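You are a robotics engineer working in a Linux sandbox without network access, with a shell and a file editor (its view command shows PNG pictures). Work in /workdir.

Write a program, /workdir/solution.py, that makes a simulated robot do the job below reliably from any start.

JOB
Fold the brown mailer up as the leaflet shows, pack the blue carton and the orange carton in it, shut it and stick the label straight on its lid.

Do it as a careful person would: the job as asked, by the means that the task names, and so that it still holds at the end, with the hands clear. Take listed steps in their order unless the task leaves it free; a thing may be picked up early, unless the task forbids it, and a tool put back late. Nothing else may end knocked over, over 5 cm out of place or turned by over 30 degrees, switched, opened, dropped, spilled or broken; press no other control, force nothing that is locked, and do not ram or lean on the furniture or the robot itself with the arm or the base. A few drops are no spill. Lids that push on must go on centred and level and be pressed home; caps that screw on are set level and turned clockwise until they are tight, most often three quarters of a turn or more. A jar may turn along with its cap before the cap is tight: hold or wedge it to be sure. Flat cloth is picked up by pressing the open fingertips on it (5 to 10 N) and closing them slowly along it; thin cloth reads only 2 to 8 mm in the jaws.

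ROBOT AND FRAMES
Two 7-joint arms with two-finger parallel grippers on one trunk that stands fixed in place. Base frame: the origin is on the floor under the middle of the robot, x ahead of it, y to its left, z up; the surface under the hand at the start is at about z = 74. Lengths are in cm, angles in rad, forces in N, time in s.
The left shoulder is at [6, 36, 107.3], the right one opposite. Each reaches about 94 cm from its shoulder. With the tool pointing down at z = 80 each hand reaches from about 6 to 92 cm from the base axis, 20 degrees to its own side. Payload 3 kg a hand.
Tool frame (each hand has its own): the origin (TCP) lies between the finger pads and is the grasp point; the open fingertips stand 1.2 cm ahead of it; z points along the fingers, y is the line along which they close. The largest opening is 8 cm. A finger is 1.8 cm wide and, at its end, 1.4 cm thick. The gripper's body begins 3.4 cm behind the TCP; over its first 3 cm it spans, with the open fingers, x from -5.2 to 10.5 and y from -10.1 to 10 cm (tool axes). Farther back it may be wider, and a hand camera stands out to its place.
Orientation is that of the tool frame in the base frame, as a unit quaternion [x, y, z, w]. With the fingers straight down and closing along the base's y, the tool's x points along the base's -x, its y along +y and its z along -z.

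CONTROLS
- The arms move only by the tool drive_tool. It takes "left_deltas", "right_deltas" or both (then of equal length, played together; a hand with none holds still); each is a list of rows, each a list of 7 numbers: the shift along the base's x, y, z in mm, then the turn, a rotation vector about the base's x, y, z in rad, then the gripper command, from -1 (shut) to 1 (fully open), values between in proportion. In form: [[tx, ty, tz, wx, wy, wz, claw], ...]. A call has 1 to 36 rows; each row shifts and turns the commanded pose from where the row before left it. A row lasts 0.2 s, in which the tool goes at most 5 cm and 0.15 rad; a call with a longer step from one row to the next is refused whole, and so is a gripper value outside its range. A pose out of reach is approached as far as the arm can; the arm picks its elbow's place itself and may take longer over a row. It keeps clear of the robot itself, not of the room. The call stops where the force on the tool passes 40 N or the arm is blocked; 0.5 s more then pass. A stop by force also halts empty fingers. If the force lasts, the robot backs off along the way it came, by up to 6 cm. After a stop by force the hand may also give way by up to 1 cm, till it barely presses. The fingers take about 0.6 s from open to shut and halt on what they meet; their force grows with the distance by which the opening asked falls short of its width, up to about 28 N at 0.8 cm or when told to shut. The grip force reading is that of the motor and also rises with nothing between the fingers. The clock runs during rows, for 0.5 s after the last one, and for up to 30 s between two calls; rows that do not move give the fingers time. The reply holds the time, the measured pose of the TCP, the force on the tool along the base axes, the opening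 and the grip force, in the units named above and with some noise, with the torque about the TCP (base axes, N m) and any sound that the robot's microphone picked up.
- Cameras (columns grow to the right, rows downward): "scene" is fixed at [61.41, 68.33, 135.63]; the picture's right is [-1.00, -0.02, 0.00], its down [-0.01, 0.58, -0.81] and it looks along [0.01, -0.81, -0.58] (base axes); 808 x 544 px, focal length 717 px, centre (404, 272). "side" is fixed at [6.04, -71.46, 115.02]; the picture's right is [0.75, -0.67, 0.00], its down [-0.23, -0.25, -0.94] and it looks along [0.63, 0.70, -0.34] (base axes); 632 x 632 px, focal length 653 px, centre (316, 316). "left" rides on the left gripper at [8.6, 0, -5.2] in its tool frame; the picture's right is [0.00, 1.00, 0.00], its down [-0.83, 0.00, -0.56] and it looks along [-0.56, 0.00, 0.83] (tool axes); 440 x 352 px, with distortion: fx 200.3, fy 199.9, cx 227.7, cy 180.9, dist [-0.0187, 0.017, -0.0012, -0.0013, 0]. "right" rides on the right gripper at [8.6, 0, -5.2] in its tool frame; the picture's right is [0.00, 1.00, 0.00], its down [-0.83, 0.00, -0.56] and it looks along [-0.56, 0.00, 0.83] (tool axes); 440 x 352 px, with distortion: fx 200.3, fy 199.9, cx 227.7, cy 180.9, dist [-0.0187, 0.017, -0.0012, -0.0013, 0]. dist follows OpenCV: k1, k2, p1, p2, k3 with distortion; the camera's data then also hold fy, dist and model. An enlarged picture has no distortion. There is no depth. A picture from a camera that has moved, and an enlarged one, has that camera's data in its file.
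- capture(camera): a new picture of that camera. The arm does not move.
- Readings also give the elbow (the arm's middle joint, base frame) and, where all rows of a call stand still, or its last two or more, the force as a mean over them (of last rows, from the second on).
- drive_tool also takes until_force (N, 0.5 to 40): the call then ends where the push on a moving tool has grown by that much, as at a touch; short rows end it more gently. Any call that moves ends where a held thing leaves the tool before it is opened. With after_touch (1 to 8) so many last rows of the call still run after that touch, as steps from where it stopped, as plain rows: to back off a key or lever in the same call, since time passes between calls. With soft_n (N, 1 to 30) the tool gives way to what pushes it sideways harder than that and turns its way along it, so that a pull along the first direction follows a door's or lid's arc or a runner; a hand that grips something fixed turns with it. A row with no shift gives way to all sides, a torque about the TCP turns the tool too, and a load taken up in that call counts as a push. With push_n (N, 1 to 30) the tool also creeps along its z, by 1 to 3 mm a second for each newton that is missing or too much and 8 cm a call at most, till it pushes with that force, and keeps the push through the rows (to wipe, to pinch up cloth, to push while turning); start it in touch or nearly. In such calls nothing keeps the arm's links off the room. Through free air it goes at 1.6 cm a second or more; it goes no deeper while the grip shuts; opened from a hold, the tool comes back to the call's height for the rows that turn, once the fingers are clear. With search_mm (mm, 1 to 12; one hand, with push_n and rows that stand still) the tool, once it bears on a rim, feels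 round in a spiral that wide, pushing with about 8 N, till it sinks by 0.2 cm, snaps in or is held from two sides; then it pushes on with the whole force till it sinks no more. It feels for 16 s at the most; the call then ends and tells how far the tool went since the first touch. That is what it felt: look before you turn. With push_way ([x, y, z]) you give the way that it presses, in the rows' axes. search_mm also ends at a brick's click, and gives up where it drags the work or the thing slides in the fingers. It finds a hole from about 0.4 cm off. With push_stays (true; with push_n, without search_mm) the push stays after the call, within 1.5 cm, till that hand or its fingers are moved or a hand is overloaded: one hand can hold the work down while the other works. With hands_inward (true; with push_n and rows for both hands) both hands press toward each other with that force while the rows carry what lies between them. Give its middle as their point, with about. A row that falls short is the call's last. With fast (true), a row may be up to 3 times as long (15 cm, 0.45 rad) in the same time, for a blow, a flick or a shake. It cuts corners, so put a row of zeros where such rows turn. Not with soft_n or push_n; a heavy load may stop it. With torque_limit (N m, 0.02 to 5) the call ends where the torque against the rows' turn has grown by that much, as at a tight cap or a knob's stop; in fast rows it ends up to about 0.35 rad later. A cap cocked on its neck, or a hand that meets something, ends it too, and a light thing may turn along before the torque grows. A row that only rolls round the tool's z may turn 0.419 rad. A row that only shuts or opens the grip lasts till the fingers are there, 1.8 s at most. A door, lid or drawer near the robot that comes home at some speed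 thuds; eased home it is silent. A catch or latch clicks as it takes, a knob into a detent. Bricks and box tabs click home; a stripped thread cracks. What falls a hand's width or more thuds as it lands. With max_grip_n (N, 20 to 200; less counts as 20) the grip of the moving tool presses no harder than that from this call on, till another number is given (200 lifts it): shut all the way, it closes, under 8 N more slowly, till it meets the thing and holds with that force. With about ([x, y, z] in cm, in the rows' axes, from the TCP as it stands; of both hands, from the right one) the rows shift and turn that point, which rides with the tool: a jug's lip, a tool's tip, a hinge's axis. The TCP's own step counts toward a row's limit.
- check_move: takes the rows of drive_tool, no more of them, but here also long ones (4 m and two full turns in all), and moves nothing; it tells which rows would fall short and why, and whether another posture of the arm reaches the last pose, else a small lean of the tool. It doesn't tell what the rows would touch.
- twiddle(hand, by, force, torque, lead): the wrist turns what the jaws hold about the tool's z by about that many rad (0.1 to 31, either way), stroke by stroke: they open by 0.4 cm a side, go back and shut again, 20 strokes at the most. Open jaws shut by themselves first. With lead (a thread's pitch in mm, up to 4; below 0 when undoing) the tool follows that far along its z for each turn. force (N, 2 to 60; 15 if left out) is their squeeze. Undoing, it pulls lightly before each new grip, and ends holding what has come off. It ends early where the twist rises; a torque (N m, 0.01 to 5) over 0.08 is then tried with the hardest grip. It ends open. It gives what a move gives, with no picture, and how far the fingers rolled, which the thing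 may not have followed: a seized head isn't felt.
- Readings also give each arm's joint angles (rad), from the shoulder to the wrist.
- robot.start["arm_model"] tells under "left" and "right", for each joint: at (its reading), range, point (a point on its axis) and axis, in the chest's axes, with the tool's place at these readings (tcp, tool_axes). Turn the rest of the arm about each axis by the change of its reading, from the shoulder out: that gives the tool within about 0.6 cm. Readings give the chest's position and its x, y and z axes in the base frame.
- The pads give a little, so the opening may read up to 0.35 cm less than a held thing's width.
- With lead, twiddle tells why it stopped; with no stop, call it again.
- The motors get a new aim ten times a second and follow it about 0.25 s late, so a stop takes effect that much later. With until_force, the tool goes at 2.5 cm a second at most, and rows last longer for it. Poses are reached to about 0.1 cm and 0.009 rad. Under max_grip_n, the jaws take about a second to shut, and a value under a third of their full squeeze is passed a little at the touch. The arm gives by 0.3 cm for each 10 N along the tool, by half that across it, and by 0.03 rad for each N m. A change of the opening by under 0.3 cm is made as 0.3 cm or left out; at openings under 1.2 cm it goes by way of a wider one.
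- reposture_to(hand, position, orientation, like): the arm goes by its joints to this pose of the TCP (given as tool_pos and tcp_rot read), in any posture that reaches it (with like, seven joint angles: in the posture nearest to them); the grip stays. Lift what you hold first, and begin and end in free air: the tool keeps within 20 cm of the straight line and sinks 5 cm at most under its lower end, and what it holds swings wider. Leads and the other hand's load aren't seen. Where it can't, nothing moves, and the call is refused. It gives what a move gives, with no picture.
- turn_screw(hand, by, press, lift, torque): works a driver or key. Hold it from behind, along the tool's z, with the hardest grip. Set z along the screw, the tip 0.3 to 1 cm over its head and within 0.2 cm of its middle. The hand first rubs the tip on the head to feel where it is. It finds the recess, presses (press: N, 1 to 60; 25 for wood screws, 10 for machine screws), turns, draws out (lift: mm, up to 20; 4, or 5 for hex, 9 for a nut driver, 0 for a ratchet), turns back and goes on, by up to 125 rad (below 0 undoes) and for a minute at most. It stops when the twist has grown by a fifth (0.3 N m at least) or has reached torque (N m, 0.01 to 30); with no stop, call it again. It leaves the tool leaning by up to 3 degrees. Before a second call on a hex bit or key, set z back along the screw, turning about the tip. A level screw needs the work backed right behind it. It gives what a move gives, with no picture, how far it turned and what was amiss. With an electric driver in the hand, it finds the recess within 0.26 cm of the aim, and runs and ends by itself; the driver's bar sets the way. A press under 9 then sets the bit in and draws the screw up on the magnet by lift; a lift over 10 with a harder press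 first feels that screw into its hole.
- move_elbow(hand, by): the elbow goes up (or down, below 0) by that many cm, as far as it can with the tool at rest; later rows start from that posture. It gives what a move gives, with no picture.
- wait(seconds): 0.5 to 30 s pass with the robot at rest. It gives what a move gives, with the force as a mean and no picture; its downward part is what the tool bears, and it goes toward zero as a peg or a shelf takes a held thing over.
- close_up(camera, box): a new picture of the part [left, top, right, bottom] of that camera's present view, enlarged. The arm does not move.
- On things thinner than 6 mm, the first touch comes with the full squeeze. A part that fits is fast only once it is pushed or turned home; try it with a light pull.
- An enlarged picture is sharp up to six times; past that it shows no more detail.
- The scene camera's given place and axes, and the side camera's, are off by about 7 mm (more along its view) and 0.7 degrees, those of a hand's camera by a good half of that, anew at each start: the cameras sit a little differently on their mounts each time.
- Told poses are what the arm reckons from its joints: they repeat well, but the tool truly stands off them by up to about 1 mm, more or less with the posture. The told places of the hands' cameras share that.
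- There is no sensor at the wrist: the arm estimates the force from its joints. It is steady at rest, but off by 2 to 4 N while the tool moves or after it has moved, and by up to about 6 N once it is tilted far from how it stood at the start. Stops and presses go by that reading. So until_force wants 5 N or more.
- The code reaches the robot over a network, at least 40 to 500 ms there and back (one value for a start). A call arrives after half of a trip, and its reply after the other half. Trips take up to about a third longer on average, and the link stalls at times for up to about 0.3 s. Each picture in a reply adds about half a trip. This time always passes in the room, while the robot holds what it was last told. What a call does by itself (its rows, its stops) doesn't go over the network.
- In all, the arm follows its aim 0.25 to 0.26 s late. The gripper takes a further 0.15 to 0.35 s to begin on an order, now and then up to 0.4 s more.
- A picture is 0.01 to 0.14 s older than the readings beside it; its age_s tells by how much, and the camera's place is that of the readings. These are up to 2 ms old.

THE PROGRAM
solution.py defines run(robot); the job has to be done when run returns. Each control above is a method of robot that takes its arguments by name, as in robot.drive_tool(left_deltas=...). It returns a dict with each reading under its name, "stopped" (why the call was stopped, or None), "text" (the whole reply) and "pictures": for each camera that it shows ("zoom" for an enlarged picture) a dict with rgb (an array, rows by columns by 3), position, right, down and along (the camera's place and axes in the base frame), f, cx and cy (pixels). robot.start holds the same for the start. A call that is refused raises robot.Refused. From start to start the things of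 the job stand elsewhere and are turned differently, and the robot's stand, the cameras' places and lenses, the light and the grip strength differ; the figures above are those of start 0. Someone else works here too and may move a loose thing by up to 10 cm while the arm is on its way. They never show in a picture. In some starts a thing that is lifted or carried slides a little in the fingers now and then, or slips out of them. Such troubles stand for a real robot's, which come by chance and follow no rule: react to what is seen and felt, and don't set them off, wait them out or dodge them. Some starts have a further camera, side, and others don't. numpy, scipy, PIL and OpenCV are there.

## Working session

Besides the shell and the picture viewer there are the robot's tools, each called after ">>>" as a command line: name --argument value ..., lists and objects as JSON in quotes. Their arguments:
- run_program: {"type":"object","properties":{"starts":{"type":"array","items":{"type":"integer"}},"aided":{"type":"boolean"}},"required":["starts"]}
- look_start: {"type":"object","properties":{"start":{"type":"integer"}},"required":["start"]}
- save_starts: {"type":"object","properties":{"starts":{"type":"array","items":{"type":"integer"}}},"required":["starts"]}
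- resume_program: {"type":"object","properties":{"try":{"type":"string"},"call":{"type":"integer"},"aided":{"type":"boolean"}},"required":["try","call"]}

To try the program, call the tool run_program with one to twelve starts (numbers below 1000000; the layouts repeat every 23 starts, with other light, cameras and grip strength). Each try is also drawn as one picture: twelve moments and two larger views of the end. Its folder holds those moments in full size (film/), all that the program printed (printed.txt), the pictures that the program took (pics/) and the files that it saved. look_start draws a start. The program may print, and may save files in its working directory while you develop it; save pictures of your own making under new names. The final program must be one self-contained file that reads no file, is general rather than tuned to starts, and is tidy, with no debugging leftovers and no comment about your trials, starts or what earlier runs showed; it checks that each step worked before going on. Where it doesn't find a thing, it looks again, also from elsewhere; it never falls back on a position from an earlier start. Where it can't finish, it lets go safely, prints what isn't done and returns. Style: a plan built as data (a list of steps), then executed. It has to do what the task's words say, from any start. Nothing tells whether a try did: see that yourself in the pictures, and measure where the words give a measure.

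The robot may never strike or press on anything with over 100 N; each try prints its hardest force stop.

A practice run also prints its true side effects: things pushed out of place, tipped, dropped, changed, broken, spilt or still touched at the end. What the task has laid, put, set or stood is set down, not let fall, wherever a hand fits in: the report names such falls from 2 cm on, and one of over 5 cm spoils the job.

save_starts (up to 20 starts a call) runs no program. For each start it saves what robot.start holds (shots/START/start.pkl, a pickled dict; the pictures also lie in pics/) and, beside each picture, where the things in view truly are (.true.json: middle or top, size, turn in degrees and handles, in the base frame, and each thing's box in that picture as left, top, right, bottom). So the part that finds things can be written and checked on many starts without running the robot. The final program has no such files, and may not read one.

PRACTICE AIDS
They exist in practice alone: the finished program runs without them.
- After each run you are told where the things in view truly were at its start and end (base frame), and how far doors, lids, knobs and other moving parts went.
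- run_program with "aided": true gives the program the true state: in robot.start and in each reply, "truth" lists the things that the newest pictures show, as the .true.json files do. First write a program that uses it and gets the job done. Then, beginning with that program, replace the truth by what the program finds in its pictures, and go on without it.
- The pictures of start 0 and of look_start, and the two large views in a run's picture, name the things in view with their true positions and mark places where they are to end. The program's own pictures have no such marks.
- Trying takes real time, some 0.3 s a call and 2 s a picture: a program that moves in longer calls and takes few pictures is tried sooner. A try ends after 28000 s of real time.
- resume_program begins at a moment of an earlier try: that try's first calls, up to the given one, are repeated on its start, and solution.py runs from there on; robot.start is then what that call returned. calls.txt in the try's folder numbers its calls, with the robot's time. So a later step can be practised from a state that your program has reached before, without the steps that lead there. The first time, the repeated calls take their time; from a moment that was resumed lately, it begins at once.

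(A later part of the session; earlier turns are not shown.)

```bash
cd /workdir && cat src/p4.py src/p5.py
```

```text
# ---------------------------------------------------------------- finding things

CELL = 0.5
GRID = np.dstack(np.meshgrid(np.arange(25, 115, CELL), np.arange(-70, 60, CELL), indexing="ij"))
STAMP = np.dstack(np.meshgrid(*[np.arange(-48, 48.1, CELL)] * 2, indexing="ij"))


def from_above(views, colour, height):
    """For each cell of a level plane, how many of the views see this colour there."""
    points = np.dstack([GRID, np.full(GRID.shape[:2], height)])
    votes = np.zeros(GRID.shape[:2], np.float32)
    for view in views:
        pixels = view.project(points)
        votes += view.holds(pixels) & (sample(view.mask(colour).astype(np.float32), pixels) > 0.5)
    return votes


def footprint(solids, grid=GRID):
    mask = np.zeros(grid.shape[:2], np.uint8)
    for corners in solids:
        cells = np.round((corners[:, :2] - grid[0, 0])[:, ::-1] / CELL * 16).astype(np.int32)
        cv2.fillConvexPoly(mask, cv2.convexHull(cells), 1, shift=4)
    return mask > 0


def covered(evidence, solids_of, yaw):
    """For each cell, the sum of the evidence under a shape that stands there."""
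    stamp = footprint(solids_of(dict(x=0, y=0, z=0, yaw=yaw)), STAMP)
    margin = min(np.argwhere(stamp).min(), len(stamp) - 1 - np.argwhere(stamp).max())
    stamp = stamp[margin:len(stamp) - margin, margin:len(stamp) - margin].astype(np.float32)
    return cv2.filter2D(evidence.astype(np.float32), -1, stamp, borderType=cv2.BORDER_CONSTANT)


def best_place(layers, yaws, z):
    """The state in which the layers' shapes cover the most of their evidence, and its area."""
    scores = np.array([sum(covered(*layer, yaw) for layer in layers) for yaw in yaws])
    turn, *cell = np.unravel_index(scores.argmax(), scores.shape)
    x, y = GRID[tuple(cell)]
    return dict(x=x, y=y, z=z, yaw=yaws[turn]), scores.max() * CELL ** 2


def value_at(layer, points):
    return sample(layer.astype(np.float32), (points[..., :2] - GRID[0, 0])[..., ::-1] / CELL)


def closed(mask, size):
    return cv2.morphologyEx(mask.astype(np.uint8), cv2.MORPH_CLOSE, np.ones((size, size))) > 0


def find_table(views, z):
    """The cells of the table top, and the x of its front edge."""
    green = ndimage.binary_opening(from_above(views, "table", z) > 0)
    fronts = GRID[green.argmax(0), 0, 0][green.sum(0) * CELL > 10]
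    if len(fronts) * CELL < 30:
        raise Trouble("the table is not in sight")
    edge = np.percentile(fronts, 35) - CELL / 2
    strip = GRID[green & (GRID[..., 0] > edge + 1) & (GRID[..., 0] < edge + 12)]
    right, left = np.percentile(strip[:, 1], [0.5, 99.5])
    return (GRID[..., 0] > edge) & (GRID[..., 1] > right) & (GRID[..., 1] < left), edge


def find_blank(views, z):
    """Roughly where the flat mailer lies."""
    card, table = (from_above(views, colour, z).clip(0, 1) for colour in ("card", "table"))
    state, area = best_place([(card - table, mailer_solids)], range(-180, 180, 5), z)
    if area < 300:
        raise Trouble("the flat mailer is not in sight")
    return state


def fit_carton(views, state, spread):
    regions = [closed(~(view.mask("table") | view.mask("card")), 5) for view in views]
    return fit_outline(views, regions, block(*CARTON), state, spread, (10, 6, 4, 3, 3))


def find_carton(views, colour, z, within):
    """Where this carton lies: an island of its size and colour among the given cells."""
    covered_up = from_above(views, "table", z + CARTON[2]) == 0
    tinted = (from_above(views, colour, z + CARTON[2] / 2) > 0) & within
    island = covered_up & within & (ndimage.distance_transform_edt(~tinted) * CELL < 4)
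    apron = block(CARTON[0] + 5, CARTON[1] + 5, 0)
    layers = [(island + 0.4 * covered_up, block(*CARTON)), (-0.4 * covered_up, apron)]
    state, area = best_place(layers, range(-90, 90, 10), z)
    if area < 12:
        raise Trouble(f"the {colour} carton is not in sight")
    return fit_carton(views, state, dict(x=1.5, y=1.5, yaw=15))[0]


def feeder_top(label):
    """The top of the feeder on which a label lies, its front end overhanging."""
    return [Frame(**label).point(prism(rectangle(-6, 6, -1.35, 10.45), 0, 0))]


def find_label(views, z, within):
    """Where the label lies on its feeder, searching the given cells."""
    top = z + FEEDER_HEIGHT
    white, dark, green = (from_above(views, c, top) * within for c in ("white", "dark", "table"))
    layers = [(3 * white - dark - green, block(*LABEL, 0)), (dark - 2 * white - green, feeder_top)]
    state, area = best_place(layers, range(-180, 180, 6), top)
    if area < 40:
        raise Trouble("the label is not in sight")
    return state


def fit_label(views, solids_of, state, spread):
    regions = [ndimage.binary_fill_holes(view.mask("white")) for view in views]
    return fit_outline(views, regions, solids_of, state, spread, (14, 8, 5, 3, 3))

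# ---------------------------------------------------------------- the arms

ROW_TIME = 0.2
ROWS_PER_CALL = 36


def shoulder(hand):
    return vec(6, -36 * SIGN[hand])


def blend(hand, first, last, share):
    """A pose on the way between two poses; the fingers take their last opening at once."""
    start, end = yaw_and_lean(hand, first.rot), yaw_and_lean(hand, last.rot)
    return Pose(first.at + (last.at - first.at) * share,
                attitude(*(start + (end - start) * share)), last.gap)


def duration(hand, first, last, speed, spin):
    turns = [blend(hand, first, last, share).rot for share in np.linspace(0, 1, 7)]
    sharpest = max((b * a.inv()).magnitude() for a, b in zip(turns, turns[1:]))
    return max(np.linalg.norm(last.at - first.at) / speed, math.degrees(sharpest) * 6 / spin)


def row(first, last):
    shift, turn = (last.at - first.at) * 10, (last.rot * first.rot.inv()).as_rotvec()
    return [float(value) for value in (*shift, *turn, np.clip(last.gap / 4 - 1, -1, 1))]


class Arms:
    """Takes the hands through poses of the base frame and keeps the newest readings."""

    def __init__(self, robot):
        self.robot, self.reading, self.clicks = robot, robot.start, 0
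        self.aim = {hand: self.pose(hand) for hand in HANDS}

    def pose(self, hand):
        return Pose(vec(*self.reading[f"{hand}_tool_pos"]),
                    Rotation.from_quat(self.reading[f"{hand}_tcp_rot"]),
                    self.reading[f"{hand}_grip_width"])

    def settle(self, hand):
        """Count the next rows from where the hand really is."""
        self.aim[hand] = self.pose(hand).opened(self.aim[hand].gap)

    def call(self, control, **arguments):
        """Run one control; returns why it ended early, if it did."""
        try:
            self.reading = control(**arguments)
        except self.robot.Refused as refusal:
            raise Trouble(f"the robot refused: {refusal}") from None
        self.clicks += str(self.reading.get("heard")).count("click")
        if "out of reach" in self.reading["text"]:
            return "a pose is out of reach"
        return self.reading["stopped"]

    def move(self, ways, speed=22, spin=42, dwell=0, **options):
        """Take each hand through its list of poses, the hands keeping step with each other."""
        track = [{hand: self.aim[hand] for hand in ways}]
        for index in range(max(map(len, ways.values()))):
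            legs = {hand: (hand, track[-1][hand], way[min(index, len(way) - 1)])
                    for hand, way in ways.items()}
            seconds = max(duration(*leg, speed, spin) for leg in legs.values())
            track += [{hand: blend(*leg, share) for hand, leg in legs.items()}
                      for share in steps(0, 1, ROW_TIME / max(seconds, 1e-3))[1:]]
        track += track[-1:] * round(dwell / ROW_TIME)
        for first in range(0, len(track) - 1, ROWS_PER_CALL):
            part = track[first:first + ROWS_PER_CALL + 1]
            rows = {f"{hand}_deltas": [row(a[hand], b[hand]) for a, b in zip(part, part[1:])]
                    for hand in ways}
            stop = self.call(self.robot.drive_tool, **rows, **options)
            self.aim.update(part[-1])
            if stop:
                for hand in ways:
                    self.settle(hand)
                if "left the tool" not in stop:
                    raise Trouble(stop)
                rest = track[first + int(re.search(r"row (\d+)", stop)[1]):]
                self.move({hand: [poses[hand] for poses in rest] for hand in ways},
                          speed, spin, **options)
                return

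    def feel(self, hand, goal, speed=1.5):
        """Move toward the goal until the hand meets something; tells whether it did."""
        try:
            self.move({hand: [goal]}, speed, until_force=6)
        except Trouble:
            return True
        return False

    def press(self, hand, force, seconds, way=-Z):
        """Push with this force, and keep pushing after the call."""
        rows = [row(self.aim[hand], self.aim[hand])] * min(round(seconds / ROW_TIME), ROWS_PER_CALL)
        stop = self.call(self.robot.drive_tool, **{f"{hand}_deltas": rows}, push_n=force,
                         push_way=[float(part) for part in way], push_stays=True)
        self.settle(hand)
        if stop:
            raise Trouble(stop)

    def ease_off(self, hand, rise=2.5):
        """End a push by lifting the hand."""
        self.move({hand: [self.aim[hand].shifted(z=rise)]}, 10, dwell=0.2)
        self.settle(hand)

    def wait(self, seconds):
        self.call(self.robot.wait, seconds=seconds)

    def square_elbow(self, hand):
        """Bring the elbow back over the line from shoulder to hand, if it has drifted."""
        joints, aim = self.reading[f"{hand}_joint angles"], self.aim[hand]
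        if abs(joints[2]) < 0.3:
            return
        out = aim.at[:2] - shoulder(hand)
        bearing = math.atan2(out[1], out[0])
        roll = bearing - math.radians(yaw_and_lean(hand, aim.rot)[0])
        like = [SIGN[hand] * bearing, 0.2, 0, 1.95, 0, 1.0, SIGN[hand] * roll]
        self.call(self.robot.reposture_to, hand=hand, position=aim.at.tolist(),
                  orientation=aim.rot.as_quat().tolist(), like=like)
        self.settle(hand)
```

```bash
cd /workdir && cat src/p6.py src/p7.py
```

```text
# ---------------------------------------------------------------- hand poses for the folds
# All in the mailer's frame and for the right hand. A fold is 0 when flat and 90 when upright.

FLOOR_EDGE = 5.42
LID_HINGE = vec(0, 5.42, 5.43)
OUTER, INNER = -1, 1


def stance(yaw=0, out=0, back=0):
    """A downward hand, camera in front at yaw 0 and outside at 90, leaning out and back."""
    return about(Z, 90) * attitude(yaw, back, -out)


def fingertips(gap, fingers=(OUTER, INNER), thickness=1.35):
    """The corners of these fingers' end blocks, in the tool frame."""
    return np.array([(x, finger * (gap / 2 + y), z) for finger in fingers
                     for x in (-0.9, 0.9) for y in (0, thickness) for z in (-0.4, 1.2)])


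def touching(point, normal, rot, gap=0, corners=None, soft=0.3):
    """The pose in which the foremost of these corners rest on a plane, near the point."""
    corners = rot.apply(fingertips(gap) if corners is None else corners)
    heights = corners @ normal
    weights = np.exp((heights.min() - heights) / soft)
    contact = weights @ corners / weights.sum()
    return Pose(point - contact + normal * (contact @ normal - heights.min()), rot, gap)


def on_wall(end, fold, x, reach):
    """A point on the outside of the front (end -1) or back (end 1) wall, and its normal."""
    c, s = cos_sin(fold)
    normal = vec(0, end * s, -c)
    return vec(x, end * (FLOOR_EDGE + reach * c), CARD / 2 + reach * s) + normal * CARD / 2, normal


def on_lid(fold, x, reach, inward=0):
    c, s = cos_sin(fold)
    return LID_HINGE + vec(x, -reach * s - inward * c, reach * c - inward * s)


def on_card(x, y, rot):
    """Open fingertips on a panel that lies flat."""
    return touching(vec(x, y, CARD), Z, rot, 8)


HOME = Pose(vec(24, -3, 22), stance(90, out=20), 8)
SIDEWAYS = stance(-90, out=68)
ON_FLOOR = on_card(0, -0.8, stance(back=-8))
ON_FLAP = on_card(16.5, 0, stance(90, out=20))


def ramp(fold):
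    """Closed fingers that raise the overhanging front wall from below."""
    lean = np.interp(fold, [40, 110], [25, 35])
    rot = stance(back=-lean)
    if fold < 90 - lean:
        depth = np.interp(fold, [0, 60], [2.2, 1.5])
        return Pose(on_wall(-1, fold, 3, 5.28)[0] - rot.apply([-0.9, 0, 1.2 - depth]), rot, 0)
    return touching(*on_wall(-1, fold, 3, np.interp(fold, [65, 110], [4.05, 4.2])), rot)


def wall_grip(x, fold=88, out=0):
    """Fingers shut on the front wall."""
    c, s = cos_sin(fold)
    return Pose(vec(x, -FLOOR_EDGE - 4 * c, CARD / 2 + 4 * s),
                about(X, 90 - fold) * stance(90, out), 0)


def under_wing(fold):
    """Closed fingers that come from the side and raise the back wall by the lid's wing."""
    pose = touching(*on_wall(1, fold, 0, np.interp(fold, [95, 130], [11.9, 8.3])), SIDEWAYS)
    return pose.shifted(x=np.interp(fold, [60, 100, 130], [11.6, 11, 10]) - pose.at[0])


def over_back_wall(fold):
    return touching(*on_wall(1, fold, 1, 4.3), stance(90, back=25))


def on_ear(end, fold, wall):
    """A finger that sweeps the front (end -1) or back (end 1) ear inward."""
    wall = np.interp(fold, [0, 25, 75, 105, 150], [wall, 90, 88, wall + 2, wall])
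    (cw, sw), (c, s) = cos_sin(wall), cos_sin(fold)
    up, inward = vec(0, end * cw, sw), vec(0, -end * sw, cw)
    along, normal = c * X + s * inward, s * X - c * inward
    if end < 0:
        rot, gap, corners = stance(0, 17, -3), 0, fingertips(0)
        height = np.interp(fold, [30, 105, 150], [1.7, 2.6, 2.2])
    else:
        rot = stance(np.interp(fold, [0, 25, 55, 85, 145], [62, 50, 33, 23, 13]),
                     np.interp(fold, [0, 25, 55, 100], [29, 24, 15, 10]),
                     -np.interp(fold, [0, 25, 100, 145], [13, 19, 16, 18]))
        gap, corners, height = 8, fingertips(8, [OUTER]), 2.2
    point = vec(8.55, end * FLOOR_EDGE, CARD / 2) + (height + 0.7) * up + 3.6 * along
    pose = touching(point + normal * CARD / 2, normal, rot, gap, corners, 0.6)
    return pose.level(height - CARD / 2 - rot.apply(corners)[:, 2].min())


def on_flap(turn, reach, y):
    """A point on the outside of the inner wall, once that has turned so far, and its normal."""
    def heading(angle):
        c, s = cos_sin(angle)
        return vec(c, 0, s)

    outer, normal = min(turn, 90), heading(turn - 90)
    crease = vec(8.87, y, CARD / 2) + 5.2 * heading(outer) + 0.76 * heading((outer + turn) / 2)
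    return crease + reach * heading(turn) + normal * CARD / 2, normal


def flap_hook(turn):
    """The outer finger under the side flap, raising it and bending it over the ears."""
    rot = stance(out=np.interp(turn, [0, 65, 110, 180], [42, 22, 18, 20]))
    gap = np.interp(turn, [30, 90], [4.5, 2.2])
    reach = np.interp(turn, [0, 90, 130, 180], [3.7, 3.8, 3.6, 3.1])
    return touching(*on_flap(turn, reach, -0.6), rot, gap, fingertips(gap, [OUTER], 0.7))


def flap_roll(turn):
    """The inner finger rolls the inner wall down while the outer one backs the outer wall."""
    rot, gap = stance(out=np.interp(turn, [80, 120, 190, 250], [22, 14, 12, 0])), 3.0
    contact = on_flap(turn, np.interp(turn, [220, 260], [3.7, 3.05]), -0.4)
    for _ in range(6):
        pose = touching(*contact, rot, gap, fingertips(gap, [INNER]), 0.4)
        pad = (pose.at + rot.apply(fingertips(gap, [OUTER], 0.7)))[:, 0].min()
        gap = max(gap + np.interp(turn, [185, 220], [9.8, 9.1]) - pad, 4.6 if turn < 190 else 1.1)
    return pose


def astride_side(x, out, gap):
    """Fingers on both faces of a doubled side wall."""
    return Pose(vec(x, -0.4, 3.1), stance(out=out), gap)


def before_wing(lean):
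    """Closed fingers that push the upright lid backward by its wing."""
    return touching(on_lid(-lean, 9.3, 7.8, CARD / 2), on_lid(-lean, 0, 0, 1) - LID_HINGE,
                    stance(90, out=26))


def on_wing(fold):
    """The front finger of a sideways hand, sweeping the wing forward."""
    lid = np.interp(fold, [-5, 10, 70, 100, 130], [-5, 5, 2, -6, -10])
    c, s = cos_sin(fold)
    normal = s * X - c * (on_lid(lid, 0, 0, 1) - LID_HINGE)
    point = on_lid(lid, 7.75 + 3.2 * c, 6.6, 3.2 * s) + normal * CARD / 2
    return touching(point, normal, SIDEWAYS, 7, fingertips(7, [OUTER]), 0.5)


def wing_squeeze(gap):
    """Both fingers squeeze the folded wing against the lid."""
    return Pose(vec(6.1, on_lid(-6, 0, 6.6, (gap - CARD) / 2)[1], on_wing(140).at[2]), SIDEWAYS, gap)


def on_tuck(lid, fold, reach):
    """A point on the outside of the tuck flap, and its normal."""
    c, s = cos_sin(lid + fold)
    normal = vec(0, c, s)
    return on_lid(lid, 0, 10.45) + reach * vec(0, -s, c) + normal * CARD / 2, normal


def tuck_sweep(fold):
    contact = on_tuck(np.interp(fold, [-5, 10], [-5, 6]), fold, 3.1)
    pose = touching(*contact, SIDEWAYS, 7, fingertips(7, [OUTER]), 0.5)
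    return pose.shifted(x=6.2 - pose.at[0])


def steer(lid, fold, lean=None):
    """The front fingertip on the tuck flap, the back one on the lid or, with lean, above it."""
    tip = on_tuck(lid, fold, 2.7)[0]
    span = on_lid(lid, 0, 5, -CARD / 2) - tip
    lean = math.degrees(math.atan2(-span[2], span[1])) if lean is None else lean
    gap, (c, s) = np.linalg.norm(span), cos_sin(lean)
    return Pose(tip + vec(-1, gap / 2 * c + 1.2 * s, 1.2 * c - gap / 2 * s), stance(90, back=lean), gap)


def lid_push(lid):
    """The back fingertip alone pushes the lid down."""
    return Pose(on_lid(lid, -1, 5, -CARD / 2) + vec(0, -4, 1.2), stance(90), 8)


BACKSTOP = touching(vec(5.3, 5.57, 4.1), Y, about(Z, 22) * SIDEWAYS, soft=0.1)


def label_laying(share, x, hang, lean=38):
    """The label's free end touches the shut lid at share 0; at 1 it lies on it."""
    c, s = cos_sin(lean)
    top, clearance = LID_HINGE[2] + CARD / 2, 1.2 * c + 1.35 * s + 0.15
    end = LABEL[1] / 2 - 0.2
    first = vec(x, end - hang * s, top + hang * c)
    last = vec(x, end - hang + clearance / c * (1 - s), top + clearance)
    return Pose(first + (last - first) * share, about(X, lean) * stance(90), 0)


def dab(x, y):
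    """Closed fingers that come from the back and side and rest on the shut lid."""
    return touching(vec(x, y, LID_HINGE[2] + CARD / 2), Z, about(Z, 35) * stance(90, out=52))

# ---------------------------------------------------------------- where to work

FACING = -90
OVERHANG_SETBACK = 6.9
SPIN_CENTRE = vec(0, 6.3, 0)
SPIN_CIRCLE = [(23.5 * c, 6.3 + 23.5 * s) for c, s in map(cos_sin, range(0, 360, 15))]
NOOKS = {"front": (13.55, -5.55), "back": (13.55, 5.55), "tuck": (7.25, 21.15)}
NOOK_PAIRS = [("front", "back"), ("back", "front"), ("front", "tuck"), ("tuck", "front")]
HAND_OUTLINE = np.array([(x, y, 0) for x in (-2.9, 2.9) for y in steps(-10.3, 10.3, 2.5)]
                        + [(x, y, 0) for x in steps(-5.3, 11.3, 2.5) for y in (-1.5, 1.5)])

# What the mailer and the hands sweep over, at the table's edge and at the bench: first
# at the height of tall things, then also at the height of the cartons.
EDGE_SWEEP = [SPIN_CIRCLE, rectangle(-29.5, 0, -3, 3), rectangle(-22, 22, -11, 11)]
BENCH_SWEEP = [rectangle(-32, 32, -6, 5), rectangle(-27, 27, -11, 16)]
EDGE_LOW_SWEEP = [SPIN_CIRCLE, rectangle(0, 30, 12, 20)]
BENCH_LOW_SWEEP = [rectangle(-22, 24, -12, 13)]


def room_left(taken):
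    return ndimage.distance_transform_edt(~taken) * CELL


def swept(outlines, *states):
    """The cells under these outlines as their frame goes straight from state to state."""
    return footprint([np.vstack([Frame(**state).point(prism(outline, 0, 0)) for state in states])
                      for outline in outlines])


def slide_route(box, site):
    """The flat mailer's states as it is first shifted, then turned on the spot, to the site."""
    start, end = (Frame(**state).point(SPIN_CENTRE) for state in (box, site))
    shifts = steps(0, 1, 1.5 / max(np.linalg.norm(end - start), 0.1))
    turns = steps(0, wrap(site["yaw"] - box["yaw"]), 4)[1:]
    marks = [(start + (end - start) * share, box["yaw"]) for share in shifts]
    marks += [(end, box["yaw"] + turn) for turn in turns]
    return [dict(zip("xyz", centre - about(Z, yaw).apply(SPIN_CENTRE)), yaw=yaw) for centre, yaw in marks]


def slide_sweep(box, site):
    shifted = [state for state in slide_route(box, site) if state["yaw"] == box["yaw"]]
    return swept([panel.corners[:, :2] for panel in PANELS.values()], shifted[0], shifted[-1])


def carton_keep_out(box, site, bench):
    """Where no carton may lie: in the way of the work, or to be fetched past the upright lid."""
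    lid = Frame(**bench).point([12, 6, 0])[:2] - shoulder("right")
    out = GRID - shoulder("right")
    reach = np.linalg.norm(out, axis=2)
    along, beside = out @ lid / reach, out @ [lid[1], -lid[0]] / reach
    return (slide_sweep(box, site) | swept(EDGE_LOW_SWEEP, site) | swept(BENCH_LOW_SWEEP, site, bench)
            | ((along < reach) & (beside < 8)) | (reach > 82))


def choose_sites(box, edge, obstacles, cartons):
    """The mailer's place at the table's edge, and its place for the later folds: the bench."""
    choices = []
    for y in range(-30, 7, 2):
        site = dict(x=edge + OVERHANG_SETBACK, y=y, z=box["z"], yaw=FACING)
        needed = slide_sweep(box, site) | swept(EDGE_SWEEP, site)
        for x in {max(site["x"], x) for x in range(54, 63, 2)}:
            bench = dict(site, x=x)
            blocked = (needed | swept(BENCH_SWEEP, site, bench)) & obstacles
            room = value_at(room_left(carton_keep_out(box, site, bench)),
                            np.array([[carton["x"], carton["y"]] for carton in cartons]))
            cost = blocked.sum() + 0.5 * abs(y) + abs(x - 58) + 2 * (room < 4).sum()
            choices.append((cost, site, bench))
    return min(choices, key=lambda choice: choice[0])[1:]


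def comfort(hand, pose, room):
    """By about how many cm an upright, low hand keeps within reach and off tall things."""
    reach = np.linalg.norm(pose.at[:2] - shoulder(hand))
    yaw = yaw_and_lean(hand, pose.rot)[0] * SIGN[hand]
    clearance = value_at(room, pose.at + pose.rot.apply(HAND_OUTLINE)).min()
    return min(reach - 35, 82 - reach, (yaw + 50) / 5, (200 - yaw) / 5, clearance - 1)


def in_nook(nook, side, yaw, slack):
    """Closed fingertips on the table, in a concave corner of the flat mailer's outline."""
    (x, y), rot = NOOKS[nook], stance(yaw)
    size = np.abs(rot.apply(fingertips(0))).max(0)
    return Pose(vec(SIGN[side] * (x + size[0] + slack), y + np.sign(y) * (size[1] + slack), 1.2), rot, 0)


def choose_cage(route, edge, room):
    """The two opposite nooks by which the hands take the mailer farthest along its route.

    Returns each hand's nook, side and yaw, and the part of the route that they cover.
    """
    frames = [Frame(**state) for state in route]

    def merit(margins):
        margins = np.minimum.accumulate(margins)
        return (margins >= 0).sum(), margins[margins >= 0].min(initial=10)

    def best_hold(hand, nook, side):
        holds = []
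        for yaw in (0, 90, 180, 270):
            poses = [frame.pose(in_nook(nook, side, yaw, 0.2)) for frame in frames]
            margins = [min(comfort(hand, pose, room), 5 * (pose.at[0] - edge)) for pose in poses]
            holds.append(((nook, side, yaw), margins, np.array([pose.at for pose in poses])))
        return max(holds, key=lambda hold: merit(hold[1]))

    cages = []
    for nooks in NOOK_PAIRS:
        for hands in (HANDS, HANDS[::-1]):
            holds = {hand: best_hold(hand, nook, side) for hand, nook, side in zip(hands, nooks, HANDS)}
            abreast = (holds["left"][2] - holds["right"][2])[:, 1] - 18
            margins = np.min([holds["left"][1], holds["right"][1], abreast], 0)
            cages.append((merit(margins), {hand: holds[hand][0] for hand in HANDS}))
    (count, _), cage = max(cages, key=lambda cage: cage[0])
    if count < 2:
        raise Trouble("there is no room for the fingers beside the mailer")
    return cage, route[:count]


def carton_grip(carton, room):
    """The right hand's grip across the carton's short side, from the roomier end."""
    grips = [Frame(**carton).pose(Pose(about(Z, yaw).apply([0, -0.4, 2]), stance(yaw), 7)) for yaw in (0, 180)]
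    return max(grips, key=lambda grip: min(comfort("right", grip, room), 3)
               - abs(yaw_and_lean("right", grip.rot)[0] - 30) / 200)
```

```bash
cd /workdir && cat src/p8.py src/p9.py
```

```text
# ---------------------------------------------------------------- the job

TABLE_HEIGHT = 74.0
CARTON_SLOTS = {"blue": -4.0, "orange": 2.5}
LABEL_X = 3.0


class Job:
    """What is known of the things on the table, and the actions that fold and pack the mailer."""

    def __init__(self, robot):
        self.robot, self.arms = robot, Arms(robot)
        self.mounts, self.views, self.survey_views = {}, [], []
        self.box = self.site = self.bench = self.label = None
        self.cartons = {}
        self.table = self.edge = self.obstacles = self.keep_out = None
        self.surveys = 0

    # ------------------------------------------------ moving in the mailer's frame

    def move(self, hand, way, other_way=None, **options):
        """Move one hand, or both, through right-hand poses of the mailer's frame."""
        frame, ways = Frame(**self.box), {hand: way, OTHER[hand]: other_way}
        self.arms.move({hand: [frame.pose(pose.on(hand)) for pose in way]
                        for hand, way in ways.items() if way}, **options)

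    def here(self, hand):
        return Frame(**self.box).local_pose(self.arms.aim[hand]).on(hand)

    def go_home(self):
        """Both hands go up, out and to where their cameras see the mailer."""
        ways = {}
        for hand in HANDS:
            raised = self.here(hand).level(max(self.here(hand).at[2], 14))
            ways[hand] = [raised, raised.shifted(x=max(20 - raised.at[0], 0)), HOME]
        self.move("left", ways["left"], ways["right"], dwell=0.2)
        for hand in HANDS:
            self.arms.settle(hand)
            self.arms.square_elbow(hand)

    def let_go(self):
        """Open fingers that hold something, and draw each low hand back along its fingers."""
        for hand in HANDS:
            self.arms.settle(hand)
            now = self.arms.pose(hand)
            if now.at[2] < TABLE_HEIGHT + 18:
                gap = min(now.gap + 1.5, 8) if now.gap > 0.15 else 0
                self.arms.move({hand: [now.opened(gap)]}, dwell=0.6)
                self.arms.move({hand: [Pose(now.at - 8 * now.rot.apply(Z), now.rot, gap)]}, 8)
                self.arms.settle(hand)

    def hold_down(self, hand, pose, force=16, drop=0.6):
        """Land the open fingertips on the card and keep it pressed to the table."""
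        self.confirm(hand)
        self.move(hand, [pose.shifted(z=drop)], speed=8)
        self.arms.feel(hand, Frame(**self.box).pose(pose.shifted(z=-0.6).on(hand)))
        self.arms.press(hand, force, 1)

    def take_wall(self, hand, grip, other_way=None):
        """Come from above and in front, and shut the fingers on the front wall."""
        before = grip.shifted(y=-2).opened(6)
        self.move(hand, [before.shifted(x=8, z=12), before.shifted(z=7)], other_way)
        self.confirm(hand)
        self.move(hand, [before, grip.opened(2)], speed=10)
        self.move(hand, [grip], dwell=0.2)
        if not 0.08 < self.arms.pose(hand).gap < 0.7:
            raise Trouble("the front wall is not between the fingers")

    def leave_wall(self, hand):
        grip = self.here(hand)
        self.move(hand, [grip.opened(2)], dwell=0.4)
        self.move(hand, [grip.shifted(y=-2).opened(6), grip.shifted(y=-2, z=7).opened(6)], speed=12)

    # ------------------------------------------------ looking

    def capture(self, camera):
        self.arms.call(self.robot.capture, camera=camera)
        return View(camera, self.arms.reading["pictures"][camera], self.mounts.get(camera, np.zeros(6)))

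    def survey(self):
        """Look over the table from several places, each time from new ones, and find the things."""
        views = [self.capture("scene")]
        sway = (0, 8, -8)[self.surveys % 3]
        self.surveys += 1
        for x, y, z, yaw, lean in ((48, 26, 35, 0, 0), (60, 28, 33, 45, 0), (63, 21, 32, 100, 12)):
            self.arms.move({hand: [Pose(vec(x + sway / 2, sway - 5 - s * y, TABLE_HEIGHT + z),
                                        attitude(s * yaw, 0, s * lean), 8)] for hand, s in SIGN.items()},
                           dwell=0.2)
            views += [self.capture(hand) for hand in HANDS]
        self.survey_views = views
        self.box = self.calibrate(find_blank(views, TABLE_HEIGHT))
        self.table, self.edge = find_table(views, TABLE_HEIGHT)
        around = self.table & (room_left(footprint(mailer_solids(self.box))) > 1.5)
        self.cartons = {colour: find_carton(views, colour, TABLE_HEIGHT, around) for colour in CARTON_SLOTS}
        self.label = find_label(views, TABLE_HEIGHT, around)
        cartons = footprint([block(*CARTON)(carton)[0] for carton in self.cartons.values()])
        hidden = around & (from_above(views, "table", TABLE_HEIGHT) == 0) & (room_left(cartons) > 2.5)
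        self.obstacles = (ndimage.binary_opening(hidden, iterations=2)
                          | footprint(block(*LABEL, 0)(self.label) + feeder_top(self.label)))
        self.site, self.bench = choose_sites(self.box, self.edge, self.obstacles, self.cartons.values())
        self.keep_out = carton_keep_out(self.box, self.site, self.bench)

    def calibrate(self, blank):
        """Fit the flat mailer, and with it the cameras' mounts, to the survey's pictures."""
        views, spread = self.survey_views, dict(x=2, y=2, yaw=4)
        for view in views:
            view.mount = np.zeros(6)
            spread.update({(view.camera, i): 0.4 if view.camera in HANDS else 0.8 for i in range(6)})
        fit, match = fit_outline(views, [view.mask("card") for view in views], mailer_solids, blank,
                                 spread, (14, 10, 6, 4, 3, 2, 2))
        if match < 0.5:
            raise Trouble("the mailer's outline is not as expected")
        for view in views:
            view.mount = self.mounts[view.camera] = vec(*[fit[view.camera, i] for i in range(6)])
        return {name: fit[name] for name in blank}

    def look(self):
        self.go_home()
        self.views = [self.capture(hand) for hand in HANDS]

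    def confirm(self, hand):
        """Make sure, just before a touch, that the mailer is still where it was."""

    # ------------------------------------------------ cartons

    def pick(self, colour):
        """Take the carton, looking at it from close above until it is seen to stay."""
        room = room_left(self.obstacles)
        grip = carton_grip(self.cartons[colour], room)
        for _ in range(3):
            self.arms.move({"right": [grip.level(self.arms.aim["right"].at[2]), grip.shifted(z=10)]}, dwell=0.2)
            self.cartons[colour] = find_carton([self.capture("right")], colour, self.box["z"], self.table)
            before, grip = grip, carton_grip(self.cartons[colour], room)
            if np.linalg.norm(grip.at - before.at) < 2:
                break
        self.arms.move({"right": [grip.shifted(z=3), grip]}, 12)
        self.arms.move({"right": [grip.opened(3.8)]}, dwell=0.4)
        self.arms.move({"right": [grip.opened(3.8).shifted(z=2)]}, 10)
        self.check_carton_held()
        return grip.opened(3.8)

    def check_carton_held(self):
        if abs(self.arms.pose("right").gap - CARTON[0]) > 0.5:
            raise Trouble("the carton is not in the fingers")

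    def set_down(self, pose):
        self.check_carton_held()
        self.arms.move({"right": [pose.shifted(z=1.2)]}, 8)
        self.arms.feel("right", pose.shifted(z=-0.8))
        landed = self.arms.aim["right"].opened(5.3)
        self.arms.move({"right": [landed]}, dwell=0.4)
        self.arms.move({"right": [landed.shifted(z=2.5)]}, 10)

    def out_of_the_way(self, colour):
        carton = self.cartons[colour]
        return value_at(room_left(self.keep_out), np.array([[carton["x"], carton["y"]]]))[0] >= 4

    def park(self, colour):
        """Put the carton on the nearest free spot that the work does not need."""
        others = [block(*CARTON)(carton)[0] for name, carton in self.cartons.items() if name != colour]
        room = np.min([room_left(self.keep_out) - 5.5, room_left(~self.table) - 5, room_left(self.obstacles) - 12,
                       room_left(footprint(others)) - 7.5], 0)
        grip = self.pick(colour)
        spot = GRID.reshape(-1, 2)[np.argmin(np.linalg.norm(GRID - grip.at[:2], axis=2) - 30 * room.clip(None, 0))]
        self.cartons[colour] = dict(x=spot[0], y=spot[1], z=self.box["z"], yaw=FACING)
        goal = Frame(**self.cartons[colour]).pose(Pose(vec(0, -0.4, 2), stance(), grip.gap))
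        self.arms.move({"right": [grip.shifted(z=3.5), goal.shifted(z=3.5)]})
        self.set_down(goal)

    def pack(self, colour):
        """Lower the carton in where the fingers have room, and push it on to its place."""
        slot = CARTON_SLOTS[colour]
        goal = Pose(vec(np.clip(slot, -2.5, 2.5), -0.2, 2 + CARD), stance(), 3.8)
        self.pick(colour)
        self.move("right", [self.here("right").level(4), goal._replace(at=vec(24, -3, 5))])
        self.check_carton_held()
        self.move("right", [goal._replace(at=vec(20, -2, 9.5)), goal.shifted(y=-1.2).level(9.5), goal.level(7)])
        self.set_down(Frame(**self.box).pose(goal))
        if slot < goal.at[0]:
            pusher = goal.opened(0).shifted(x=4.3, z=0.2)
            self.move("right", [pusher.shifted(z=2.5), pusher, pusher.shifted(x=slot + 3.65 - pusher.at[0]),
                                pusher.shifted(x=-1.5)], speed=8)
        self.move("right", [self.here("right").level(8), goal.shifted(y=-2).level(14).opened(8)])

    # ------------------------------------------------ the folds

    def is_at(self, place, along, across, turned):
        return (abs(self.box["x"] - place["x"]) < along and abs(self.box["y"] - place["y"]) < across
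                and abs(wrap(self.box["yaw"] - place["yaw"])) < turned)

    def slide(self):
        """Cage the flat mailer between two fingertips and slide it toward the table's edge."""
        cage, route = choose_cage(slide_route(self.box, self.site), self.edge, room_left(self.obstacles))

        def poses(state, slack):
            return {hand: Frame(**state).pose(in_nook(*cage[hand], slack)) for hand in HANDS}

        self.arms.move({hand: [pose.shifted(z=17), pose.shifted(z=9)] for hand, pose in poses(self.box, 0.9).items()})
        self.confirm("right")
        self.arms.move({hand: [pose.shifted(z=0.7)] for hand, pose in poses(self.box, 0.9).items()}, 12)
        heights = {}
        for hand, pose in poses(self.box, 0.9).items():
            self.arms.feel(hand, pose.shifted(z=-1.5))
            heights[hand] = self.arms.pose(hand).at[2] + 0.05
            self.arms.move({hand: [pose.level(heights[hand])]})
        if abs(heights["left"] - heights["right"]) > 0.27:
            raise Trouble("a finger has landed on the mailer")
        track = [poses(state, 0.2) for state in route] + [poses(route[-1], 0.7)]
        self.arms.move({hand: [mark[hand].level(heights[hand]) for mark in track] for hand in HANDS}, 9, 25)
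        self.box.update(route[-1])

    def fold_front(self):
        """Fold the overhanging front wall well past upright, so that it springs back to upright."""
        hand = "right" if self.box["y"] > -8 else "left"
        rest, start = on_card(1.5, 1.5, stance(180, back=26)), ramp(self.box.get("front", 0) - 12)
        self.move(hand, [start.shifted(10, -6, 16), start.shifted(0, -6, 10)],
                  [rest.shifted(10, 0, 14), rest.shifted(z=5)])
        self.hold_down(OTHER[hand], rest, 20)
        self.move(hand, [start.shifted(y=-4), start], speed=15)
        self.move(hand, [ramp(fold) for fold in steps(self.box.get("front", 0), 140, 10)], speed=8)
        self.box["front"] = 85
        self.arms.press(hand, 24, 7)
        self.arms.ease_off(hand, 1.5)
        self.move(hand, [self.here(hand).shifted(0, -1.5, 1.5), ramp(80).shifted(0, -3, 6)], speed=12)
        self.arms.ease_off(OTHER[hand])

    def raise_back(self):
        """Tilt the mailer by its front wall, get a finger under the lid, and raise the back wall."""
        grip, start = wall_grip(3, self.box["front"]), under_wing(26)
        self.take_wall("left", grip, [Pose(vec(25, 14, 16), stance(), 0), start.shifted(7, 0, 4)])
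        self.move("left", [grip.turned(about(Y, tilt), 20 * X) for tilt in (6, 12, 17)],
                  [start.shifted(x=6)], speed=8, dwell=0.4)
        self.move("right", [start], speed=8)
        resting = grip.turned(about(X, 13), vec(0, -FLOOR_EDGE, -0.2))
        self.move("left", [resting], speed=5, dwell=0.2)
        self.move("left", [resting.opened(3)], dwell=0.4)
        self.move("left", [resting.opened(3).shifted(y=-1.5).level(10), ON_FLOOR.shifted(z=9)], speed=15)
        self.move("left", [ON_FLOOR.shifted(z=2.2)], speed=10)
        self.arms.feel("left", Frame(**self.box).pose(ON_FLOOR.shifted(z=-0.6).on("left")))
        self.arms.press("left", 16, 1.4)
        self.box["back"] = 42
        self.move("right", [under_wing(fold) for fold in steps(26, 92, 9)], speed=10, dwell=2)
        self.move("right", [under_wing(fold) for fold in steps(92, 38, 10)] + [under_wing(34).shifted(x=8)], speed=12)
        self.arms.ease_off("left")

    def crease_back(self):
        """Bend the back wall over by the lid, then press on the wall itself to set its crease."""
        first = self.box["back"] + self.box.get("lid", 0) / 2 - 14
        start = under_wing(first)
        self.move("left", [ON_FLAP.shifted(z=10), ON_FLAP.shifted(z=5)],
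                  [Pose(vec(26, 12, 18), stance(), 0), start.shifted(8, 0, 2)])
        self.hold_down("left", ON_FLAP)
        self.box["back"] = 86
        self.move("right", [start.shifted(x=4), *map(under_wing, steps(first, 139, 9))], speed=10)
        self.arms.ease_off("left")
        press = over_back_wall(136)
        self.move("left", [ON_FLAP.shifted(z=9), press.shifted(8, 2, 8), press.shifted(0, 1, 4), press.shifted(z=1)])
        self.arms.feel("left", Frame(**self.box).pose(press.shifted(z=-1.5).on("left")))
        self.arms.press("left", 25, 7, Frame(**self.box).turn.apply([0, -0.3, -0.95]))
        self.arms.ease_off("left", 3)
        self.move("left", [press.shifted(8, 2, 8), ON_FLAP.shifted(z=9), ON_FLAP.shifted(z=2)])
        self.hold_down("left", ON_FLAP, 12)
        self.move("right", [*map(under_wing, steps(139, 74, 9)), under_wing(72).shifted(9, 0, 2)], speed=12)
        self.arms.ease_off("left")

    def carry(self):
        """Draw the mailer by its front wall to the bench."""
        grip = wall_grip(3, self.box["front"])
        self.take_wall("right", grip)
        self.move("right", [grip.shifted(z=0.3)], speed=5)
        self.box.update(self.bench)
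        self.move("right", [grip.shifted(z=0.3), grip], speed=10, spin=20)
        self.leave_wall("right")

    def fold_ears(self, hand):
        """Sweep this side's ears inward, well past square, while the other hand holds its flap."""
        walls = {end: np.clip(self.box[name], 78, 88) for end, name in ((1, "back"), (-1, "front"))}
        start = on_ear(1, -16, walls[1])
        self.move(hand, [Pose(vec(24, 6, 18), stance(30, 15), 8), start.shifted(5, 0, 9)],
                  [ON_FLAP.shifted(z=10), ON_FLAP.shifted(z=5)])
        self.hold_down(OTHER[hand], ON_FLAP)
        self.box.update({f"{hand} back ear": 86, f"{hand} front ear": 86})
        self.move(hand, [start.shifted(x=5), start.shifted(x=2.5), start], speed=12)
        self.move(hand, [on_ear(1, fold, walls[1]) for fold in steps(0, 150, 13)], speed=6, dwell=5)
        rest, start = on_ear(1, 78, walls[1]), on_ear(-1, -28, walls[-1])
        self.move(hand, [on_ear(1, fold, walls[1]) for fold in steps(150, 78, 18)]
                  + [rest.shifted(0, -0.5, 2), rest.shifted(1, -1.5, 7)], speed=12)
        self.move(hand, [start.shifted(0, -1, 8), start.shifted(y=-1), start])
        self.move(hand, [on_ear(-1, fold, walls[-1]) for fold in steps(-28, 145, 12)], speed=7, dwell=5)
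        self.move(hand, [on_ear(-1, fold, walls[-1]) for fold in steps(145, 70, 18)]
                  + [on_ear(-1, 70, walls[-1]).shifted(z=8)], speed=12)
        self.arms.ease_off(OTHER[hand])

    def side_is_locked(self, hand):
        folds = [self.box.get(f"{hand} {name}", 0) for name in ("outer", "top", "inner")]
        return folds[0] > 80 and sum(folds) > 245

    def fold_side(self, hand):
        """Tilt the mailer to get under the side flap, fold it over the ears and lock it."""
        holder, grip, tilt = OTHER[hand], wall_grip(6, out=24), 14
        pivot = 9 if self.side_is_locked(holder) else 20

        def tilted(angle):
            return (lambda pose: pose.turned(about(Y, -angle), -pivot * X)), grip.turned(about(Y, angle), pivot * X)

        start = tilted(tilt)[0](flap_hook(0))
        self.take_wall(holder, grip)
        if self.side_is_locked(holder):
            self.lean_lid_back(hand)
        self.move(hand, [start.shifted(4, 0, 7), start.shifted(4, 0, 2)])
        self.move(hand, [start.shifted(4, 0, -0.5)], [tilted(angle)[1] for angle in steps(0, tilt, 5)], speed=8, dwell=0.4)
        self.move(hand, [start.shifted(z=-0.5), start], speed=8)
        shares = steps(0, 1, 0.15)[1:]
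        self.move(hand, [tilted(tilt * (1 - share))[0](flap_hook(55 * share)) for share in shares],
                  [tilted(tilt * (1 - share))[1] for share in shares], speed=6)
        self.box.update({f"{hand} {name}": 90 for name in ("outer", "top", "inner")})
        self.move(hand, [flap_hook(turn) for turn in steps(55, 190, 11)], speed=7, dwell=2)
        start = flap_roll(80)
        self.move(hand, [flap_hook(turn) for turn in steps(190, 100, 18)]
                  + [flap_hook(100).shifted(2, 0, 3.5), start.shifted(4, 0, 4), start.shifted(4, 0, -1.2),
                     start.shifted(-2, 0, -0.5), *map(flap_roll, steps(115, 150, 12))], speed=12)
        self.move(hand, [flap_roll(turn) for turn in steps(150, 240, 7)], speed=5)
        self.lock_side(hand)
        self.leave_wall(holder)

    def lean_lid_back(self, hand):
        """Give the lid a backward set, so that the side flap passes its wing."""
        start = before_wing(-20)
        self.move(hand, [start.shifted(10, 0, 4), start.shifted(8, 0, 2), start])
        self.move(hand, [before_wing(lean) for lean in steps(-20, 38, 12)], speed=8, dwell=2)
        self.move(hand, [before_wing(lean) for lean in steps(38, -15, 18)] + [start.shifted(10, 0, 2)], speed=14)

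    def lock_side(self, hand):
        """Squeeze the doubled wall while rocking it, then press its tabs home with the palm."""
        self.move(hand, [astride_side(8.05, -2, 2.3)], speed=3, dwell=0.2)
        self.move(hand, [astride_side(8.2, 3, 1.2), astride_side(8.4, 7, 0.5), astride_side(8.5, 12, 0.3),
                         astride_side(8.5, 0, 0.3)], speed=1, spin=9)
        self.move(hand, [astride_side(8.5, 0, 0.7)], dwell=0.4)
        self.arms.press(hand, 28, 2.4)
        self.arms.ease_off(hand, 0.7)
        self.move(hand, [self.here(hand).opened(7)], dwell=0.6)
        self.move(hand, [astride_side(8.5, 0, 7).level(10)], speed=12)

    def fold_wing(self, hand):
        """Sweep the wing forward and squeeze it against the lid; kink the tuck flap as well."""
        start = on_wing(-25)
        self.take_wall(OTHER[hand], wall_grip(3).shifted(z=-0.45),
                       [Pose(vec(27, 6, 22), stance(0, 20), 7), start.shifted(8, 0, 6)])
        self.box[f"{hand} wing"] = 85
        self.move(hand, [start.shifted(x=4), start], speed=12)
        self.move(hand, [on_wing(fold) for fold in steps(0, 135, 15)], speed=8)
        self.move(hand, [wing_squeeze(3.6), wing_squeeze(1.9)], speed=5, dwell=1.6)
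        self.move(hand, [on_wing(130), on_wing(100), on_wing(70), on_wing(70).shifted(x=3)], speed=10)
        if hand == "right":
            start = tuck_sweep(-25)
            self.box["tuck"] = 25
            self.move(hand, [start.shifted(x=8), start, *map(tuck_sweep, steps(0, 50, 13))], speed=10, dwell=3)
            self.move(hand, [tuck_sweep(15)], speed=10)
        self.move(hand, [self.here(hand).shifted(x=10)], speed=15)
        self.leave_wall(OTHER[hand])

    def shut_lid(self):
        """Fold the tuck flap with the palm, steer it in behind the front wall, press the lid home."""
        def palm(y, z):
            return Pose(vec(-1, y, z), stance(90), 8)

        self.move("left", [palm(-3, 26).shifted(x=9), palm(4.3, 23.5), palm(4.3, 17.5)],
                  [Pose(vec(26, 10, 18), stance(0, 20), 0), BACKSTOP.shifted(8, 3, 3), BACKSTOP.shifted(1, 2, 0)])
        self.move("left", [palm(4.3, 16.6), palm(3.5, 14.6), palm(2.5, 12.7)], speed=4, dwell=1.6)
        self.move("left", [palm(3.3, 15), palm(4.3, 22.5)], speed=12)
        self.box.update(lid=90, tuck=90)
        self.move("left", [steer(0, 45, 20).shifted(0, 0.5, 4.2)]
                  + [steer(lid, fold, 20) for lid, fold in ((0, 45), (3, 60), (7, 72), (12, 83))], speed=7)
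        self.move("left", [steer(lid, 85, 20) for lid in steps(18, 42, 6)], [BACKSTOP], speed=6)
        self.move("left", [steer(lid, fold) for lid, fold in ((46, 87), (50, 90), (54, 98), (58, 107), (62, 114),
                                                              (65, 114), (68, 108), (72, 102))], speed=3.5)
        self.move("left", [lid_push(lid) for lid in (72, 76, 80, 85, 89)], speed=5)
        self.move("left", [lid_push(89).level(12)], [BACKSTOP.shifted(1, 2, 0), BACKSTOP.shifted(10, 3, 6)], speed=10)
        thumb = Pose(vec(-1, -3.5, 6.65), stance(90), 0)
        self.move("left", [thumb.level(10), thumb], speed=6, dwell=2)

    # ------------------------------------------------ the label

    def take_label(self):
        """Pinch the label's overhanging end and peel it off its feeder."""
        def pinch(y, z, gap):
            rot = about(X, 33) * stance(-90)
            return Frame(**self.label).pose(Pose(vec(0, y, z) + gap / 2 * about(X, 33).apply(Y), rot, gap))

        above = Frame(**self.label).pose(Pose(vec(-2, -3, 14), stance(-90), 8))
        self.arms.move({"left": [above]}, dwell=0.2)
        view = self.capture("left")
        self.label = find_label([view], self.box["z"], self.table)
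        self.label, _ = fit_label([view], block(*LABEL, 0), self.label, dict(x=1, y=1, yaw=6))
        self.arms.move({"left": [pinch(-8, 8, 2.8), pinch(-8, 0.1, 2.8)]})
        self.arms.move({"left": [pinch(-3.9, 0.1, 2.8)]}, 5)
        self.arms.move({"left": [pinch(-3.5, 0.8, 1.6)]}, 2, dwell=0.4)
        self.arms.move({"left": [pinch(-3.3, 1.4, 0)]}, 2, dwell=0.4)
        self.arms.move({"left": [pinch(-3.5, 2.5, 0), pinch(-4, 4.5, 0), pinch(-5, 7.5, 0), pinch(-6, 10.5, 0)]}, 3)
        self.arms.move({"left": [above.opened(0)]})

    def stick_label(self):
        """Lay the label from its free end, hold it down, let go and press it on."""
        self.take_label()
        laid = label_laying(1, -LABEL_X, 7.7)
        start = label_laying(0, -LABEL_X, 7.7)
        self.move("left", [Pose(vec(0, -3, 21), stance(90), 0), start.shifted(z=6)],
                  [dab(LABEL_X, 2.5).shifted(16, 6, 10)])
        self.move("left", [start.shifted(z=1)], speed=8)
        self.move("left", [start, laid], speed=3)
        hold = dab(LABEL_X, 2.3)
        self.move("right", [hold.shifted(6, 3, 4), hold.shifted(z=1)])
        self.move("right", [hold.shifted(z=-0.25)], speed=2, dwell=0.6)
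        opened = laid.shifted(0, 0.55, 0.45).opened(1.4)
        self.move("left", [opened], speed=2, dwell=0.6)
        self.move("left", [opened.shifted(y=-3.5)], speed=2)
        self.move("left", [opened.shifted(0, -8, 5), HOME.opened(0)], speed=15)
        for x, y in ((0, 0), (0, -2.6), (-1.4, -2.6), (1.4, -2.6), (1.4, 2.6), (-1.4, 2.6)):
            press = dab(LABEL_X + x, y)
            self.move("right", [self.here("right").shifted(z=1), press.shifted(z=0.7), press.shifted(z=-0.3)],
                      speed=5, dwell=0.4)

# ---------------------------------------------------------------- the plan

Step = namedtuple("Step", "title action done tries", defaults=(3,))


def make_plan(job):
    """The steps in their order, each with the test that tells whether it has been achieved."""
    def folded(least, *panels):
        return lambda: all(job.box.get(panel, 0) > least for panel in panels)

    plan = [Step("find the things", job.survey, lambda: job.keep_out is not None)]
    plan += [Step(f"move the {colour} carton aside", partial(job.park, colour), partial(job.out_of_the_way, colour))
             for colour in CARTON_SLOTS]
    plan += [
        Step("slide the mailer to the table's edge", job.slide, lambda: job.is_at(job.site, 0.8, 2, 3), 8),
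        Step("fold the front wall up", job.fold_front, folded(76, "front")),
        Step("raise the back wall", job.raise_back, folded(28, "back")),
        Step("fold the back wall up", job.crease_back, folded(74, "back")),
        Step("draw the mailer to the bench", job.carry, lambda: job.is_at(job.bench, 3, 3, 5)),
    ]
    plan += [Step(f"fold the {side} ears in", partial(job.fold_ears, side),
                  folded(70, f"{side} front ear", f"{side} back ear")) for side in HANDS[::-1]]
    plan += [Step(f"fold and lock the {side} side", partial(job.fold_side, side), partial(job.side_is_locked, side))
             for side in HANDS]
    plan += [Step(f"pack the {colour} carton", partial(job.pack, colour), partial(job.is_packed, colour))
             for colour in CARTON_SLOTS]
    plan += [Step(f"fold the {side} wing", partial(job.fold_wing, side), folded(72, f"{side} wing"))
             for side in HANDS]
    plan += [
        Step("shut the lid", job.shut_lid, folded(82, "lid")),
        Step("stick the label on", job.stick_label, job.label_is_on),
    ]
    return plan


def carry_out(job, step):
    """Try a step until it is seen to be achieved."""
    for _ in range(step.tries):
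        if step.done():
            return
        try:
            step.action()
        except Trouble as trouble:
            print(f"Could not {step.title} this time: {trouble}.")
            job.let_go()
        job.look()
    if not step.done():
        raise Trouble("every try has failed")


def run(robot):
    job = Job(robot)
    plan = make_plan(job)
    for number, step in enumerate(plan):
        try:
            carry_out(job, step)
        except Trouble as trouble:
            print(f"Stopped: {trouble}. Not done: {'; '.join(step.title for step in plan[number:])}.")
            with suppress(Trouble):
                job.let_go()
            return
    print("The mailer is folded, packed, shut and labelled.")
```

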